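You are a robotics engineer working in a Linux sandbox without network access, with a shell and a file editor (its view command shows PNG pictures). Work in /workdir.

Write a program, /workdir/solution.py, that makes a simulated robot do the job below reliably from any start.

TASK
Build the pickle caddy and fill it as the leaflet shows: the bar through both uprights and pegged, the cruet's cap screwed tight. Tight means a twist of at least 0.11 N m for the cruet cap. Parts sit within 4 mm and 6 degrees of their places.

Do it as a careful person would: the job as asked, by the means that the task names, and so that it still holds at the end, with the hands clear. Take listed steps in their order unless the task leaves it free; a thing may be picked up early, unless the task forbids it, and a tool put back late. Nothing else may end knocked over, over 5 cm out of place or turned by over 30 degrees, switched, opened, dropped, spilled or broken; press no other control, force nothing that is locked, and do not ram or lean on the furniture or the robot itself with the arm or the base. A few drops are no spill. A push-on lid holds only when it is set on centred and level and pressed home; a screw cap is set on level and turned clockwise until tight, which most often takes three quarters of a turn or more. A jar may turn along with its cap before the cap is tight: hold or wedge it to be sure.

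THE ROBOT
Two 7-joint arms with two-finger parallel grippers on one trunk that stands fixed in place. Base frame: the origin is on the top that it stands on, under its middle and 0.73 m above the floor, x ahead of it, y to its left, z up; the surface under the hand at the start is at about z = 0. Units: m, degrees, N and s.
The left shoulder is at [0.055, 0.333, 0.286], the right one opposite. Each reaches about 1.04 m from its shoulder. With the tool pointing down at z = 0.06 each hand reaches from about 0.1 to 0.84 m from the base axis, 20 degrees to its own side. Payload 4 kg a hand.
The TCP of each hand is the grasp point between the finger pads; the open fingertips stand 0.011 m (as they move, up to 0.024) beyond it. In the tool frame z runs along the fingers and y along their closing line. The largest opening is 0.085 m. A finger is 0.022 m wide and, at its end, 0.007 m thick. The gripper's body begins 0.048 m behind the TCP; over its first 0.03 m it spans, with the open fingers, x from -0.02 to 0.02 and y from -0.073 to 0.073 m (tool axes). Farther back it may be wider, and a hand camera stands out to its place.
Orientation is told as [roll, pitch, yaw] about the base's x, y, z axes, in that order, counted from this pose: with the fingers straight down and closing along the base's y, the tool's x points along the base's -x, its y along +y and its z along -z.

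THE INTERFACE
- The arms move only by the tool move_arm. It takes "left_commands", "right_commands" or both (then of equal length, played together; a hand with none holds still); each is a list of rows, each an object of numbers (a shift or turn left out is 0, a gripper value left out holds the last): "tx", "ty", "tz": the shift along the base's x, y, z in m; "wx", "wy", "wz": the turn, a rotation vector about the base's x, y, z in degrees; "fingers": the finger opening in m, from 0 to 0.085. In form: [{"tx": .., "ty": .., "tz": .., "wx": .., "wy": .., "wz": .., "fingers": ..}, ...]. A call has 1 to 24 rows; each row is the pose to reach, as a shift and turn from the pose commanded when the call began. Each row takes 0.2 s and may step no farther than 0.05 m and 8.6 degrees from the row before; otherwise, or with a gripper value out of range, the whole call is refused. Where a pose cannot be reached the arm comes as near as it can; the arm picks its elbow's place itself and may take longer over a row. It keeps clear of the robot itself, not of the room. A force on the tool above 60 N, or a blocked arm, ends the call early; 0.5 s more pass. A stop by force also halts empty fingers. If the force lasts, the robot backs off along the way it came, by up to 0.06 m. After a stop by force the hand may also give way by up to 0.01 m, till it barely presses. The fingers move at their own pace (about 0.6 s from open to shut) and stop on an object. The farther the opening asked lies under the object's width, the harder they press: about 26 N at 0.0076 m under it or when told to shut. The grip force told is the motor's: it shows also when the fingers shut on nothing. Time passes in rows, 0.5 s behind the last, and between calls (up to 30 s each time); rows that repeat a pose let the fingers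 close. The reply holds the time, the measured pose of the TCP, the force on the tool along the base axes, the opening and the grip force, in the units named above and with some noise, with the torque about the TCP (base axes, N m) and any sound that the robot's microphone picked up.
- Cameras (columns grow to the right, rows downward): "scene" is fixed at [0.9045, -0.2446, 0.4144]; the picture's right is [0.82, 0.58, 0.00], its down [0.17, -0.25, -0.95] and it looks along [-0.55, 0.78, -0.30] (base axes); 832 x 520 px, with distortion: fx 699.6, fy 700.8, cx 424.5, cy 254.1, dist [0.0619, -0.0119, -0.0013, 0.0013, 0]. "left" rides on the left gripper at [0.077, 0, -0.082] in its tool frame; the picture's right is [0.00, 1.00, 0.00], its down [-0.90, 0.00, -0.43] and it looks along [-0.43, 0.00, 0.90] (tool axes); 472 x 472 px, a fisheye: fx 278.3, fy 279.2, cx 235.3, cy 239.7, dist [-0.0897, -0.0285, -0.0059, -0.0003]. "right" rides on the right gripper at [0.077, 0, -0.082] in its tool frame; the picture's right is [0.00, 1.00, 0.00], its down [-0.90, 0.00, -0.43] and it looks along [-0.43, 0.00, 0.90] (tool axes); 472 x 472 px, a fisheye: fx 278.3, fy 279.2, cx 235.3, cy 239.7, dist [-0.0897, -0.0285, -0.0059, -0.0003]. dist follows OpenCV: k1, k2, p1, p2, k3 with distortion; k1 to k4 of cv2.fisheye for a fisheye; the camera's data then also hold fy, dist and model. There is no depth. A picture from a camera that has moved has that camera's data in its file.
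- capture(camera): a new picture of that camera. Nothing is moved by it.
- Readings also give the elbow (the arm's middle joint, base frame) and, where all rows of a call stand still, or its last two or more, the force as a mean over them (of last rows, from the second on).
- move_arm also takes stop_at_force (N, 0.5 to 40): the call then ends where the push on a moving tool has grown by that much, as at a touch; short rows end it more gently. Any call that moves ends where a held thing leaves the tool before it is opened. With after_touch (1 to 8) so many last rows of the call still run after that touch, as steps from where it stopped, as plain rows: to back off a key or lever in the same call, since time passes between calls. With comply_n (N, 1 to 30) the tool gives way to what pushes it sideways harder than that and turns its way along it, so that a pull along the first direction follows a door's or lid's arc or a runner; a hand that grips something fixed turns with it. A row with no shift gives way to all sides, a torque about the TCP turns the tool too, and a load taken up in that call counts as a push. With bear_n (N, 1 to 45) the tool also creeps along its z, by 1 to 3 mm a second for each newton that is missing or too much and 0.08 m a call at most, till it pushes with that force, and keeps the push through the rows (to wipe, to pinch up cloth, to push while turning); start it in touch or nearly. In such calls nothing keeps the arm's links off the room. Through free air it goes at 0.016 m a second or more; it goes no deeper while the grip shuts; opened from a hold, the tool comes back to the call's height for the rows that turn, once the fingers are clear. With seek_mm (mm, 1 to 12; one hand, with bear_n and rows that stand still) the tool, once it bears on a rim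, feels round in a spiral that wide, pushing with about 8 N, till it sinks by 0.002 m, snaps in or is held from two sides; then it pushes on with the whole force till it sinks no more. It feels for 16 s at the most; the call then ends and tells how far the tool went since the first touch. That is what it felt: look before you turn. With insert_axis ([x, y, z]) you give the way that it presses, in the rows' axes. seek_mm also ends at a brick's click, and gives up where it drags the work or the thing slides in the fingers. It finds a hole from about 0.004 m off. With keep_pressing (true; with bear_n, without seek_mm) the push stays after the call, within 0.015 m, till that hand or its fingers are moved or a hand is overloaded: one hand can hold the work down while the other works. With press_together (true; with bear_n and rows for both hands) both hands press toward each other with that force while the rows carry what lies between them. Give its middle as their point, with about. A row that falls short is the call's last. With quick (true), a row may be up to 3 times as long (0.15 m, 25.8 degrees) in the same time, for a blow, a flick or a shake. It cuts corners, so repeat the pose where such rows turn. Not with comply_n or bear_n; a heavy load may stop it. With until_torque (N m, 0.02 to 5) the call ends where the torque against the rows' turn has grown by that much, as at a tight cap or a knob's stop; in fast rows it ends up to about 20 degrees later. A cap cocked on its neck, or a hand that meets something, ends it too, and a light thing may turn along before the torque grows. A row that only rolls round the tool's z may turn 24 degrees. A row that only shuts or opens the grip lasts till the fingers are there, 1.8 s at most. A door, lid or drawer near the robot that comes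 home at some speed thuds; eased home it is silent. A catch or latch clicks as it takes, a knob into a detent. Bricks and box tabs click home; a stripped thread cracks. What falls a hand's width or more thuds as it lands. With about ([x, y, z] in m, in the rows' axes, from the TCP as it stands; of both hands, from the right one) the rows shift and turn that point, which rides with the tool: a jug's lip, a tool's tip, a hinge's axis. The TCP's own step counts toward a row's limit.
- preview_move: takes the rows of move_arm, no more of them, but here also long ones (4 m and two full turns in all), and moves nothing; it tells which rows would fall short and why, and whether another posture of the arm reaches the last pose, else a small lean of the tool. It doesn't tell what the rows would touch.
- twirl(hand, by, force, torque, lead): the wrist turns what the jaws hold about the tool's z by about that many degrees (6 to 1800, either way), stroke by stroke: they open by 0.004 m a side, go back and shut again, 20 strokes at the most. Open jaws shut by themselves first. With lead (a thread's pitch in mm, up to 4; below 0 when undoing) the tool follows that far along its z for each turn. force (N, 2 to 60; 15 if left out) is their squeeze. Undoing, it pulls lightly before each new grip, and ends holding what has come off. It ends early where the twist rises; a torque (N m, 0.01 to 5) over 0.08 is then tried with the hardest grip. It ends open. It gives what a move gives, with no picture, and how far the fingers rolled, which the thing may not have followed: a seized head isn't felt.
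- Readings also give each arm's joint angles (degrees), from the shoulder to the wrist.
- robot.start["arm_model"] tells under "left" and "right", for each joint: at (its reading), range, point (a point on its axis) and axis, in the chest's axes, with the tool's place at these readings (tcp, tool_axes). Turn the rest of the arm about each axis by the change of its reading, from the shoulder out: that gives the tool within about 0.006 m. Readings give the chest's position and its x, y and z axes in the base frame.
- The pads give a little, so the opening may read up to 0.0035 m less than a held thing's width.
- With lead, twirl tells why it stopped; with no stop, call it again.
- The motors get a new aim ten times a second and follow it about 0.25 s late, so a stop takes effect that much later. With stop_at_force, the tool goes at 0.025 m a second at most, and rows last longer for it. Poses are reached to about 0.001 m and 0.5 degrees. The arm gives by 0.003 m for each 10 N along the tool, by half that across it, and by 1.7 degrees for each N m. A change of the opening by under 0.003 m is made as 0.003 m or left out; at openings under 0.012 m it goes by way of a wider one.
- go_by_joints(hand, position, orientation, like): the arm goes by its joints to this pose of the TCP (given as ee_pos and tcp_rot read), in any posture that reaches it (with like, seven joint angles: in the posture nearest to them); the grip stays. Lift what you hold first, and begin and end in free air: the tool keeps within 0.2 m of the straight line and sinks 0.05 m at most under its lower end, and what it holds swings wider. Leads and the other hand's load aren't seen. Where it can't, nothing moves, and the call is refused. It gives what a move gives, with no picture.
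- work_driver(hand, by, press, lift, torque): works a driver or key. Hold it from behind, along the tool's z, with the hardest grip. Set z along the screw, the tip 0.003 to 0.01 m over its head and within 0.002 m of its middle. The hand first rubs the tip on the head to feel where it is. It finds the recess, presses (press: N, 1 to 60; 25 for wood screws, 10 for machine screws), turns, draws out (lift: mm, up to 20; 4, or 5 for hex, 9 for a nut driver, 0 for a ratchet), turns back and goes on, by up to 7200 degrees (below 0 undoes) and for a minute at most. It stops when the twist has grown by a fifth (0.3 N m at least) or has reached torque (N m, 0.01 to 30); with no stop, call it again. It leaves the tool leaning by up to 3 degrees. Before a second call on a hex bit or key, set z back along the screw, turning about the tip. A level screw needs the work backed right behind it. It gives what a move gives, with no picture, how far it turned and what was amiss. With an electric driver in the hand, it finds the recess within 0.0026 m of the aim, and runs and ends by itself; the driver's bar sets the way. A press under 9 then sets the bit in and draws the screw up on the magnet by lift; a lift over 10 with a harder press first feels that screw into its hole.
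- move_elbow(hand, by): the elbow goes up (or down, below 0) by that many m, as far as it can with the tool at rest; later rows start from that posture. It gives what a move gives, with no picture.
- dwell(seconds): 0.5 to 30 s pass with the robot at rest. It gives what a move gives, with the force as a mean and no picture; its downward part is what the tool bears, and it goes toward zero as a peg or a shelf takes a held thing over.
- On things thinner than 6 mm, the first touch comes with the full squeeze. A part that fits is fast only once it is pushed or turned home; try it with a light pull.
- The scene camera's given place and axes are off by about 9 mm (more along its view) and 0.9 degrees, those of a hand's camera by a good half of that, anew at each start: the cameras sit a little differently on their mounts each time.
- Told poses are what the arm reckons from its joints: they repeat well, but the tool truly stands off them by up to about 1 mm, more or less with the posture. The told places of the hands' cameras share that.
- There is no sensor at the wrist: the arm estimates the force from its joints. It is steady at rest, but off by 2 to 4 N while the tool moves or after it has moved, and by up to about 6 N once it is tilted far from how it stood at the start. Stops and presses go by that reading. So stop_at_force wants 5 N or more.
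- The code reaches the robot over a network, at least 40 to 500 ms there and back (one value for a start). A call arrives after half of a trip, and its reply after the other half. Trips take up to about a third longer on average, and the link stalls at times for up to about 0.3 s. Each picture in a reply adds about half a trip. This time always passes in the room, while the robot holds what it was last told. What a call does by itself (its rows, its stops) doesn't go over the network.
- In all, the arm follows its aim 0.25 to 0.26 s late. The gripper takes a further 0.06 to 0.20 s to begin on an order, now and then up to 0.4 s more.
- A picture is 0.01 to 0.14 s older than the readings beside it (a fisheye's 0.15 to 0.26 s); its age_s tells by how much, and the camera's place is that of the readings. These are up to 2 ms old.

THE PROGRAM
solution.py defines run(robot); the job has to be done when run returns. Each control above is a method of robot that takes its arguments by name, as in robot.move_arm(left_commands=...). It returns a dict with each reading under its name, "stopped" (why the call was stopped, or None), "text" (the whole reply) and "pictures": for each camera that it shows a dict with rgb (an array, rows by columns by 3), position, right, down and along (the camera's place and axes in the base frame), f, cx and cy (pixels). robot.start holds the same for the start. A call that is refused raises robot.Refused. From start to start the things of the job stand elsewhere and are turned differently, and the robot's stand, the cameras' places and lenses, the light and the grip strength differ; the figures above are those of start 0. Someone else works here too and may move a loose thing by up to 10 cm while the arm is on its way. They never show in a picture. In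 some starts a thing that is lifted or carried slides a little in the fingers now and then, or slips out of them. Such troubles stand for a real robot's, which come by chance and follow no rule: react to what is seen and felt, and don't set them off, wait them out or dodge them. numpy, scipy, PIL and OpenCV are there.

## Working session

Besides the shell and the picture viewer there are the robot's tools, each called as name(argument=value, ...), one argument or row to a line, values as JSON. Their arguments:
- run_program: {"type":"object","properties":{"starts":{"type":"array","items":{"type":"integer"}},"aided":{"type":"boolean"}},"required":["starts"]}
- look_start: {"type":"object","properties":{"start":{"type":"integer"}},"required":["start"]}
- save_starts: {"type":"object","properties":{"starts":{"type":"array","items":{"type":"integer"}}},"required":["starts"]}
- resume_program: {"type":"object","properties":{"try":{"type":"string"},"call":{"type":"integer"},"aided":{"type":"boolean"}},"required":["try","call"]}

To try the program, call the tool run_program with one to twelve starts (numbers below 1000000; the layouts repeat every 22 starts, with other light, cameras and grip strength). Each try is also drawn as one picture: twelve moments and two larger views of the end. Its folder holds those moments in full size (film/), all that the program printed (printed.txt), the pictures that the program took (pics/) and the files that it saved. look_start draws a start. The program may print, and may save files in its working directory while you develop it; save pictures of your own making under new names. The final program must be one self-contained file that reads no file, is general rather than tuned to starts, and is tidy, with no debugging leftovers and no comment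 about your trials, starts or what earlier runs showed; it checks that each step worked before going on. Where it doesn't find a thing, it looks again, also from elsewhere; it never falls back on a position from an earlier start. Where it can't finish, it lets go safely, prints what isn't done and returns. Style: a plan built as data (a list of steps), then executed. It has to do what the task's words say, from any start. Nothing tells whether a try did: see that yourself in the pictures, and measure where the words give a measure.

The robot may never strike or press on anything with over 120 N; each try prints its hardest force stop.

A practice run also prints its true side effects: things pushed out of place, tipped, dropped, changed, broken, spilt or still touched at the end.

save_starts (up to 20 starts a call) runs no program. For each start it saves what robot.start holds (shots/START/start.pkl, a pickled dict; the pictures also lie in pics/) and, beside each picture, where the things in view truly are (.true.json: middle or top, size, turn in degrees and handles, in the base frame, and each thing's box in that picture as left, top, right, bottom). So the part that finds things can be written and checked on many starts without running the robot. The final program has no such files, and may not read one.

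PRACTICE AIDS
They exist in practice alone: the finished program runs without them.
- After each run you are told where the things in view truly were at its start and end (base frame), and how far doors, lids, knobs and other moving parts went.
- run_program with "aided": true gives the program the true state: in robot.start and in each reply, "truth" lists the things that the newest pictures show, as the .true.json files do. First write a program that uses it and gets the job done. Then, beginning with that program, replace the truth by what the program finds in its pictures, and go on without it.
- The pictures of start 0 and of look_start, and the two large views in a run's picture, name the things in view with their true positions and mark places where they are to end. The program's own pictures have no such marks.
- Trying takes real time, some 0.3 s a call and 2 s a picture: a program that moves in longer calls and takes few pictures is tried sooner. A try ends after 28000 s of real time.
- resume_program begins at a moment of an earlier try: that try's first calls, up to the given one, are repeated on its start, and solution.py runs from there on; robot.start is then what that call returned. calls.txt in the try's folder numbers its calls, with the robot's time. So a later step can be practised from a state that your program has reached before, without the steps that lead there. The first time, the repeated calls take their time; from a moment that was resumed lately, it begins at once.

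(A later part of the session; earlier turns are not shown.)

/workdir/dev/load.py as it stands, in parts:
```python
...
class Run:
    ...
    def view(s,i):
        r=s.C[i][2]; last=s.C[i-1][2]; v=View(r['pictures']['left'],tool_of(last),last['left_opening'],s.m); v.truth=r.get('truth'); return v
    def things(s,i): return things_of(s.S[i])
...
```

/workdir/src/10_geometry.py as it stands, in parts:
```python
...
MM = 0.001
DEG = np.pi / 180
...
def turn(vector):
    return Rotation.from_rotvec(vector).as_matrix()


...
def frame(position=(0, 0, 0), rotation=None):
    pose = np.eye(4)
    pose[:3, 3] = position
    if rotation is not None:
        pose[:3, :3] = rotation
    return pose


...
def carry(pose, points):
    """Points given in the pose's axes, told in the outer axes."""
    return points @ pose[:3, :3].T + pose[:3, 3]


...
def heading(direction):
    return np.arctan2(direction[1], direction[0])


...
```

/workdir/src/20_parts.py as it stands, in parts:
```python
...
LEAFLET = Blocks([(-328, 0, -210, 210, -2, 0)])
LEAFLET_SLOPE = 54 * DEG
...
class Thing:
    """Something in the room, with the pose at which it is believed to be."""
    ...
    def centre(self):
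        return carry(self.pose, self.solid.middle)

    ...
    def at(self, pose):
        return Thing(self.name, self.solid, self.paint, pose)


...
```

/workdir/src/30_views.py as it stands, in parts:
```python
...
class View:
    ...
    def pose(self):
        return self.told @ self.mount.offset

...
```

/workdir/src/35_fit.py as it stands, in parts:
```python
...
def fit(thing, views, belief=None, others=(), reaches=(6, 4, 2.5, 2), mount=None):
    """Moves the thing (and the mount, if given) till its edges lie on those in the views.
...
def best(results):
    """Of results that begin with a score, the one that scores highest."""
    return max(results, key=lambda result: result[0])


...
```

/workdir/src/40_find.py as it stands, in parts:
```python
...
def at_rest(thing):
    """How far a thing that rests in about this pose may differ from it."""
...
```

View /tmp/a.png

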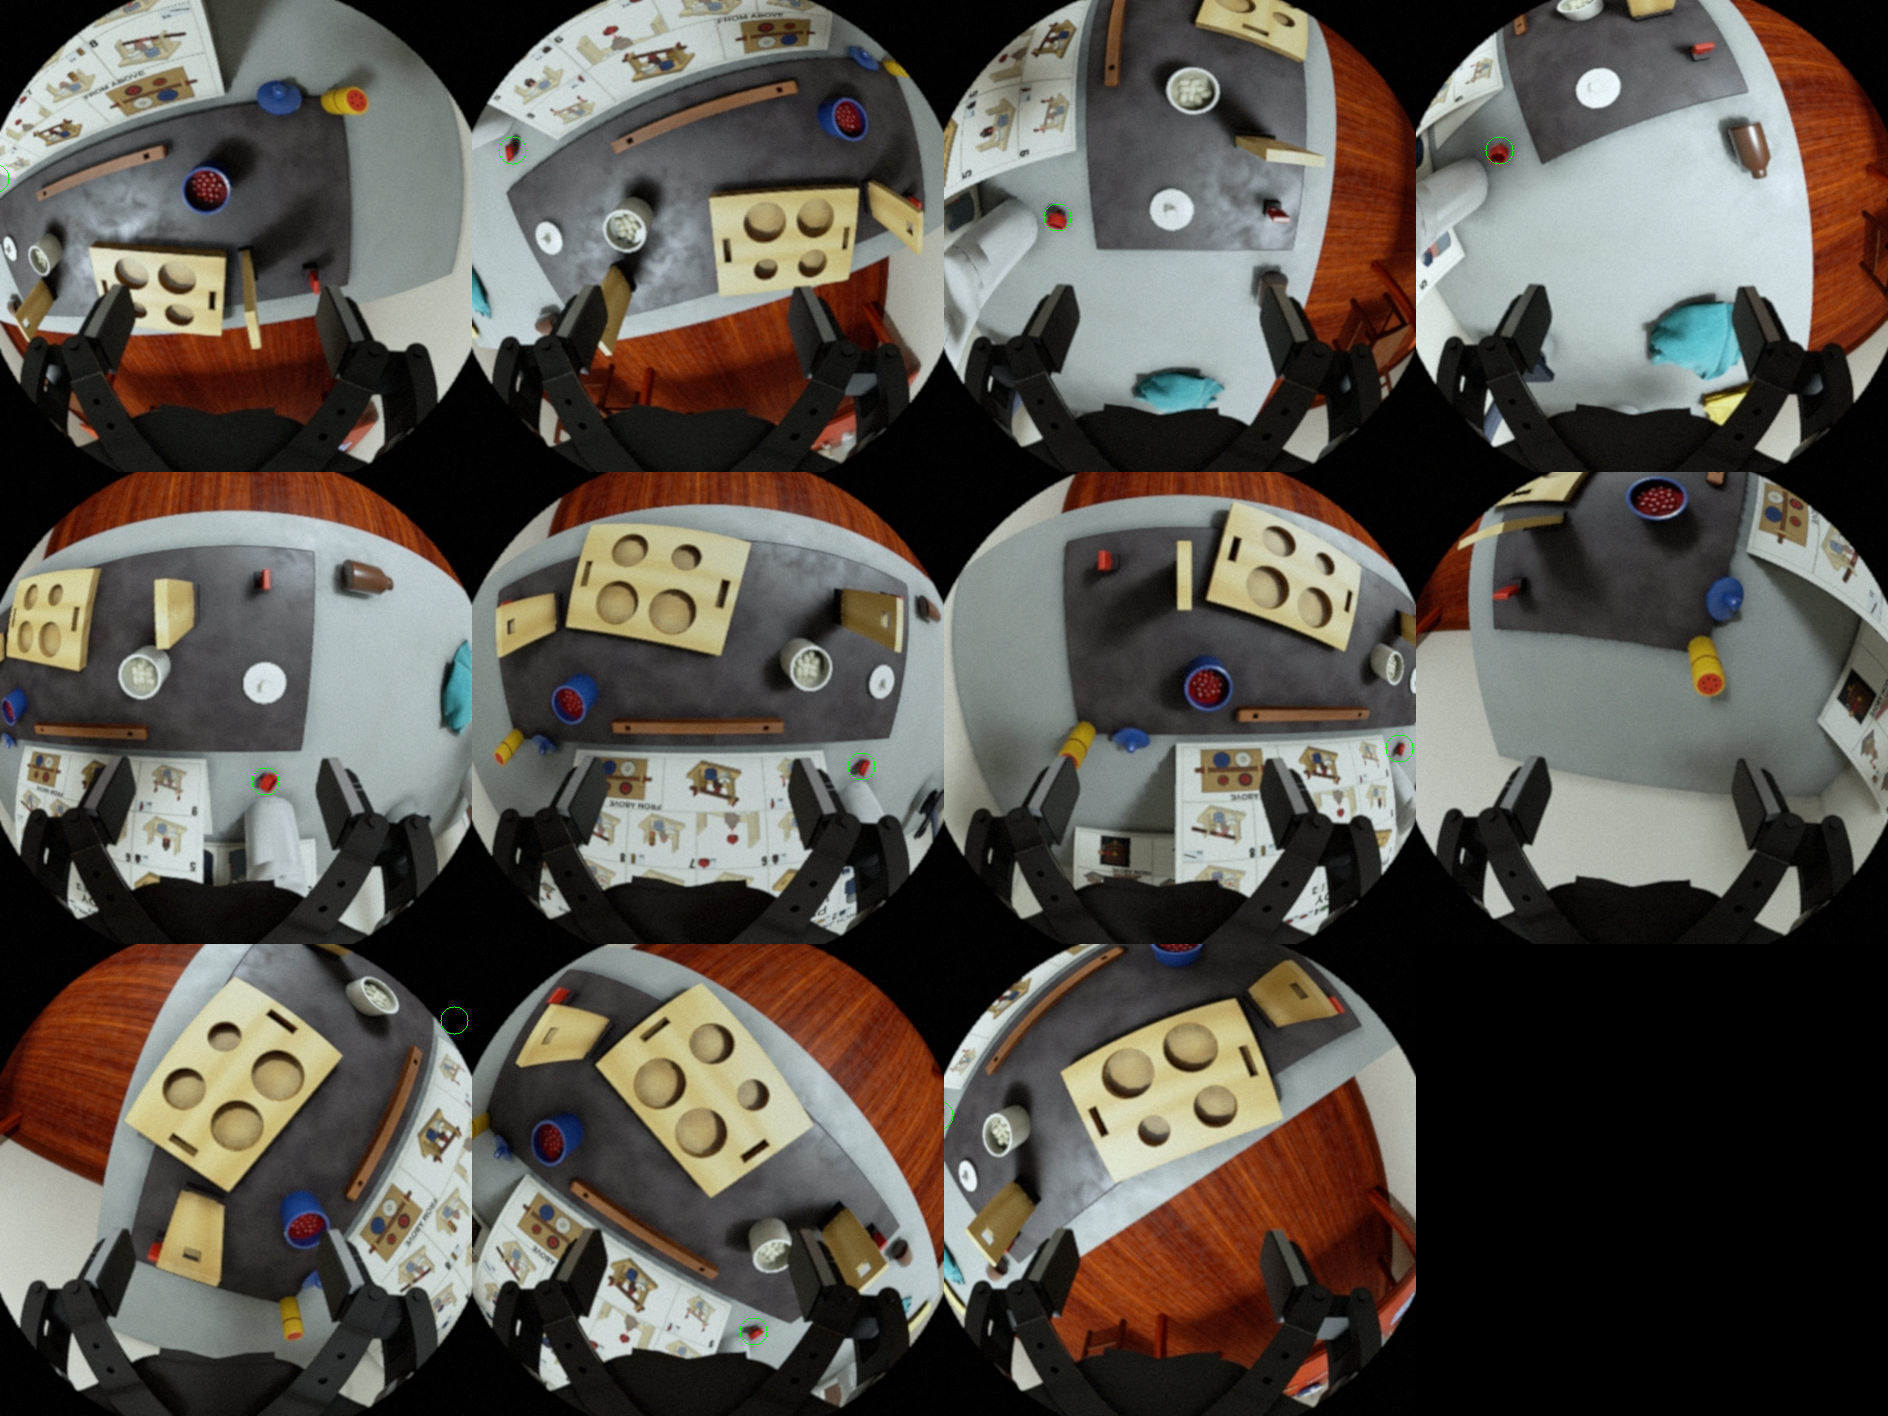

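```bash
cd /workdir/dev; export OMP_NUM_THREADS=1 OPENBLAS_NUM_THREADS=1; cat > t19.py <<'E'
from load import *
import sys
for d in sorted(glob.glob('/workdir/runs/02[3-8]_start*')):
    run=os.path.basename(d)
    try: R=Run(run)
    except Exception as e: continue
    if len(R.caps)<12 or R.caps[0]>6: continue
    T=R.things(R.caps[11])
    tr=[x for c in R.caps[:11] for x in (R.C[c][2].get('truth') or []) if 'leaflet' in x['name']]
    b=[x for c in R.caps[:11] for x in (R.C[c][2].get('truth') or []) if 'board' in x['name']]
    if not tr: print(run,'no truth'); continue
    L=T.get('leaflet')
    print(run,int(run.split('start')[1])%22,'true',np.round(np.array(tr[0]['centre'])/MM),tr[0].get('yaw'),'found',L and np.round(carry(L.pose,np.array([-164,0,0])*MM)/MM), 'board',np.round(T['board'].centre/MM),'%.1f'%(heading(T['board'].pose[:3,0])/DEG), 'dy %.0f'%((L.pose[1,3]-tr[0]['centre'][1])/MM) if L else '', 'rel %.0f'%((tr[0]['centre'][1]-T['board'].centre[1])/MM))
E
python3 t19.py
```

```text
023_start0 0 true [ 89. 653. 133.] 91.0 found [ 85. 655. 133.] board [370. 649.   6.] -0.7 dy 1 rel 4
023_start1 1 true [ 59. 643. 133.] 92.0 found [ 59. 552. 133.] board [336. 700.   6.] -0.6 dy -88 rel -57
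023_start12 12 true [ 95. 650. 133.] 90.0 found [ 95. 652. 133.] board [360. 651.   6.] 0.0 dy 2 rel -1
023_start13 13 true [ 41. 601. 133.] 91.0 found [ 39. 603. 133.] board [320. 601.   6.] -0.4 dy 3 rel 0
023_start2 no truth
023_start3 3 true [ 45. 675. 133.] 90.0 found [ 44. 672. 133.] board [321. 600.   6.] 0.5 dy -3 rel 75
023_start4 4 true [104. 661. 133.] 91.0 found [101. 662. 133.] board [371. 650.   6.] -0.3 dy 2 rel 11
023_start5 5 true [ 91. 626. 133.] 91.0 found [ 87. 629. 133.] board [369. 649.   6.] -0.9 dy 3 rel -23
023_start6 6 true [102. 649. 133.] 91.0 found [ 98. 649. 133.] board [373. 649.   6.] 1.0 dy 1 rel 0
023_start7 7 true [ 46. 649. 133.] 89.0 found [ 42. 652. 133.] board [320. 602.   6.] -0.5 dy 1 rel 47
023_start8 8 true [ 94. 634. 133.] 92.0 found [ 90. 631. 133.] board [366. 666.   6.] 0.5 dy 0 rel -32
023_start9 9 true [ 88. 643. 133.] 89.0 found [ 85. 584. 133.] board [370. 650.   6.] 0.1 dy -61 rel -7
024_start1 1 true [ 59. 643. 133.] 92.0 found [ 54. 645. 133.] board [336. 700.   6.] -0.2 dy 5 rel -57
024_start10 10 true [ 95. 650. 133.] 90.0 found [ 91. 652. 133.] board [370. 643.   6.] 1.0 dy 2 rel 7
024_start11 11 true [ 45. 600. 133.] 90.0 found [ 43. 595. 133.] board [320. 600.   6.] 1.7 dy -4 rel -0
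024_start12 12 true [ 95. 650. 133.] 90.0 found [ 92. 651. 133.] board [360. 651.   6.] -0.2 dy 0 rel -1
024_start14 14 true [ 95. 650. 133.] 90.0 found [ 94. 651. 133.] board [378. 648.   6.] 0.1 dy 1 rel 2
024_start16 16 true [ 97. 628. 133.] 91.0 found [ 93. 626. 133.] board [373. 646.   6.] -1.2 dy -0 rel -18
024_start18 18 true [ 50. 698. 133.] 89.0 found [ 47. 699. 133.] board [326. 663.   6.] -0.9 dy -1 rel 35
024_start3 3 true [ 45. 675. 133.] 90.0 found [ 43. 670. 133.] board [321. 600.   6.] 0.9 dy -4 rel 75
024_start5 5 true [ 91. 626. 133.] 91.0 found [ 88. 627. 133.] board [370. 650.   6.] -0.4 dy 1 rel -24
024_start6 6 true [102. 649. 133.] 91.0 found [ 98. 649. 133.] board [373. 649.   6.] 1.0 dy 1 rel 0
024_start7 7 true [ 46. 649. 133.] 89.0 found [ 42. 650. 133.] board [320. 601.   6.] -0.1 dy -1 rel 48
024_start8 8 true [ 94. 634. 133.] 92.0 found [ 88. 634. 133.] board [367. 667.   6.] -0.1 dy 2 rel -33
026_start11 11 true [ 45. 600. 133.] 90.0 found [ 43. 597. 133.] board [321. 600.   6.] 1.3 dy -2 rel -0
026_start14 14 true [ 95. 650. 133.] 90.0 found [ 93. 647. 133.] board [377. 648.   6.] 0.7 dy -2 rel 2
026_start15 15 true [102. 646. 133.] 90.0 found [ 97. 648. 133.] board [369. 650.   6.] -0.4 dy 1 rel -4
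026_start17 17 true [ 94. 660. 133.] 91.0 found [ 91. 661. 133.] board [371. 650.   6.] -0.3 dy 2 rel 10
026_start19 19 true [ 92. 622. 133.] 91.0 found [ 90. 622. 133.] board [386. 649.   6.] -0.7 dy 1 rel -27
026_start2 no truth
026_start20 20 true [ 89. 632. 133.] 92.0 found [ 84. 632. 133.] board [370. 650.   6.] -0.3 dy 2 rel -18
026_start21 21 true [ 91. 643. 133.] 88.0 found [ 87. 644. 133.] board [371. 551.   6.] -0.3 dy -2 rel 92
026_start24 no truth
026_start26 4 true [104. 661. 133.] 91.0 found [100. 662. 133.] board [372. 650.   6.] -0.2 dy 2 rel 11
026_start5 5 true [ 91. 626. 133.] 91.0 found [ 88. 624. 133.] board [370. 650.   6.] 0.0 dy -1 rel -24
026_start7 7 true [ 46. 649. 133.] 89.0 found [ 42. 650. 133.] board [320. 601.   6.] -0.1 dy -1 rel 48
027_start23 1 true [ 59. 643. 133.] 92.0 found [ 58. 608. 133.] board [335. 700.   6.] 0.2 dy -31 rel -57
027_start25 3 true [ 45. 675. 133.] 90.0 found [ 41. 679. 133.] board [320. 602.   6.] -0.6 dy 3 rel 73
027_start27 5 true [ 91. 626. 133.] 91.0 found [ 89. 627. 133.] board [371. 650.   6.] -0.5 dy 2 rel -24
027_start28 6 true [102. 649. 133.] 91.0 found [ 94. 651. 133.] board [371. 645.   6.] 0.0 dy 2 rel 4
027_start29 7 true [ 46. 649. 133.] 89.0 found [ 44. 647. 133.] board [320. 601.   6.] 0.5 dy -3 rel 48
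027_start30 8 true [ 94. 634. 133.] 92.0 found [ 90. 636. 133.] board [367. 669.   6.] 0.1 dy 5 rel -35
027_start31 9 true [ 88. 643. 133.] 89.0 found [ 86. 645. 133.] board [371. 650.   6.] -0.3 dy -0 rel -7
027_start32 10 true [ 95. 650. 133.] 90.0 found [ 93. 648. 133.] board [371. 644.   6.] 1.8 dy -2 rel 6
027_start33 11 true [ 45. 600. 133.] 90.0 found [ 43. 600. 133.] board [321. 600.   6.] 1.1 dy -0 rel -0
027_start34 12 true [ 95. 650. 133.] 90.0 found [ 94. 648. 133.] board [359. 651.   6.] 0.5 dy -1 rel -1
027_start35 13 true [ 41. 601. 133.] 91.0 found [ 39. 603. 133.] board [321. 602.   6.] -0.3 dy 3 rel -1
027_start36 14 true [ 95. 650. 133.] 90.0 found [ 95. 654. 133.] board [378. 648.   6.] -0.4 dy 4 rel 2
028_start37 15 true [102. 646. 133.] 90.0 found [102. 509. 133.] board [370. 649.   6.] 1.3 dy -135 rel -3
028_start38 16 true [ 97. 628. 133.] 91.0 found [ 95. 625. 133.] board [374. 647.   6.] -1.0 dy 0 rel -19
028_start39 17 true [ 94. 660. 133.] 91.0 found [ 89. 661. 133.] board [371. 649.   6.] -0.3 dy 2 rel 11
028_start40 18 true [ 50. 698. 133.] 89.0 found [ 46. 699. 133.] board [325. 663.   6.] -1.0 dy -0 rel 35
028_start41 19 true [ 92. 622. 133.] 91.0 found [ 91. 461. 133.] board [385. 649.   6.] -0.5 dy -160 rel -27
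028_start42 20 true [ 89. 632. 133.] 92.0 found [ 85. 633. 133.] board [370. 651.   6.] -0.1 dy 3 rel -19
028_start43 21 true [ 91. 643. 133.] 88.0 found [ 88. 652. 133.] board [365. 557.   6.] -0.1 dy 6 rel 86
028_start47 3 true [ 45. 675. 133.] 90.0 found [ 40. 674. 133.] board [320. 600.   6.] 0.1 dy -1 rel 75
028_start51 7 true [ 46. 649. 133.] 89.0 found [ 42. 652. 133.] board [320. 603.   6.] -0.3 dy 1 rel 46
028_start55 11 true [ 45. 600. 133.] 90.0 found [ 42. 601. 133.] board [320. 601.   6.] 1.1 dy 1 rel -1
028_start56 12 true [ 95. 650. 133.] 90.0 found [ 94. 497. 133.] board [360. 651.   6.] -0.0 dy -154 rel -1
028_start57 13 true [ 41. 601. 133.] 91.0 found [ 39. 599. 133.] board [321. 600.   6.] 0.1 dy -1 rel 1
```

```bash
cd /workdir/dev; export OMP_NUM_THREADS=1 OPENBLAS_NUM_THREADS=1; cat > t20.py <<'E'
from load import *
import sys
for d in sorted(sum((glob.glob('/workdir/runs/'+a) for a in sys.argv[1:]),[])):
    run=os.path.basename(d)
    R=Run(run)
    if len(R.caps)<12 or R.caps[0]>6: continue
    T=R.things(R.caps[11]); V=[R.view(c) for c in R.caps[:11]]
    tr=[x for c in R.caps[:11] for x in (R.C[c][2].get('truth') or []) if 'leaflet' in x['name']]
    t0=time.time(); out=[]
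    for paint in ('white','grey'):
        L=Thing('leaflet',LEAFLET,paint); res=[]
        for aside in range(-140,141,20):
            t=L.at(frame(T['board'].centre*(1,1,0)+(-180*MM,aside*MM,0),turn(LEAFLET_SLOPE*Y)))
            res.append((fit(t,V,at_rest(t),(),(9,6,4,2.5,2)),t.pose))
        sc,p=best(res); c=carry(p,np.array([-164,0,0])*MM)
        other=max([s for s,q in res if abs(q[1,3]-p[1,3])>0.02])
        out.append('%s %.2f (%.2f) '%(paint,sc,other)+str(np.round((c-tr[0]['centre'])/MM) if tr else np.round(c/MM)))
    print(run,out,'t%.0f'%(time.time()-t0),flush=True)
E
(python3 t20.py '028_*' 023_start1 023_start9 > /tmp/a.txt & python3 t20.py '027_*' 026_start2 026_start21 > /tmp/b.txt; wait; cat /tmp/a.txt /tmp/b.txt)
```

```text
023_start1 ['white 0.60 (0.42) [-4. -0. -0.]', 'grey 0.66 (0.51) [-4.  0. -0.]'] t6
023_start9 ['white 0.52 (0.34) [-4. -0. -0.]', 'grey 0.65 (0.47) [-3. -0. -0.]'] t8
028_start37 ['white 0.48 (0.32) [-4. -1. -0.]', 'grey 0.62 (0.45) [-2.  1. -0.]'] t7
028_start38 ['white 0.60 (0.44) [-1. -1. -0.]', 'grey 0.64 (0.49) [-1. -0. -0.]'] t8
028_start39 ['white 0.63 (0.43) [-2.  1. -0.]', 'grey 0.68 (0.51) [-2.  1. -0.]'] t8
028_start40 ['white 0.54 (0.43) [-4.  1. -0.]', 'grey 0.64 (0.52) [-3.  2. -0.]'] t12
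028_start41 ['white 0.23 (0.20) [ 9. -0. -0.]', 'grey 0.31 (0.21) [13. -0. -0.]'] t6
028_start42 ['white 0.60 (0.41) [-3.  1. -0.]', 'grey 0.64 (0.46) [-3.  1. -0.]'] t6
028_start43 ['white 0.43 (0.30) [-4. 10. -0.]', 'grey 0.48 (0.36) [-4. 10. -0.]'] t7
028_start47 ['white 0.56 (0.45) [-5.  0. -0.]', 'grey 0.66 (0.52) [-3.  2. -0.]'] t6
028_start51 ['white 0.61 (0.41) [-2.  2. -0.]', 'grey 0.67 (0.50) [-3.  1. -0.]'] t5
028_start55 ['white 0.59 (0.44) [-3. -1. -0.]', 'grey 0.68 (0.53) [-3. -1. -0.]'] t7
028_start56 ['white 0.57 (0.38) [-2.  1. -0.]', 'grey 0.63 (0.49) [-1.  1. -0.]'] t10
028_start57 ['white 0.64 (0.47) [-2. -2. -0.]', 'grey 0.70 (0.56) [-2. -2. -0.]'] t5
026_start2 ['white 0.60 (0.44) [ -7. 697. 133.]', 'grey 0.60 (0.50) [ -9. 695. 133.]'] t5
026_start21 ['white 0.58 (0.40) [-4. -1. -0.]', 'grey 0.62 (0.45) [-0.  1. -0.]'] t8
027_start23 ['white 0.63 (0.45) [-5. -0. -0.]', 'grey 0.69 (0.51) [-5.  0. -0.]'] t12
027_start25 ['white 0.63 (0.46) [-4. -1. -0.]', 'grey 0.72 (0.55) [-2.  0. -0.]'] t6
027_start27 ['white 0.57 (0.41) [-1.  0. -0.]', 'grey 0.63 (0.48) [-0.  0. -0.]'] t9
027_start28 ['white 0.57 (0.39) [-4. -1. -0.]', 'grey 0.62 (0.49) [-4. -1. -0.]'] t11
027_start29 ['white 0.62 (0.40) [-2.  2. -0.]', 'grey 0.67 (0.51) [-3.  0. -0.]'] t7
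027_start30 ['white 0.56 (0.37) [-2.  2. -0.]', 'grey 0.59 (0.45) [-4.  1. -0.]'] t12
027_start31 ['white 0.64 (0.46) [-2. -0. -0.]', 'grey 0.66 (0.49) [-1.  1. -0.]'] t8
027_start32 ['white 0.59 (0.43) [-3. -1. -0.]', 'grey 0.66 (0.51) [-3. -1. -0.]'] t10
027_start33 ['white 0.59 (0.46) [-2. -2. -0.]', 'grey 0.67 (0.53) [-2. -2. -0.]'] t7
027_start34 ['white 0.58 (0.39) [-1.  1. -0.]', 'grey 0.65 (0.51) [-0.  1. -0.]'] t6
027_start35 ['white 0.57 (0.40) [-2. -1. -0.]', 'grey 0.63 (0.48) [-2. -1. -0.]'] t5
027_start36 ['white 0.72 (0.51) [-1.  1. -0.]', 'grey 0.72 (0.56) [-1.  1. -0.]'] t13
```

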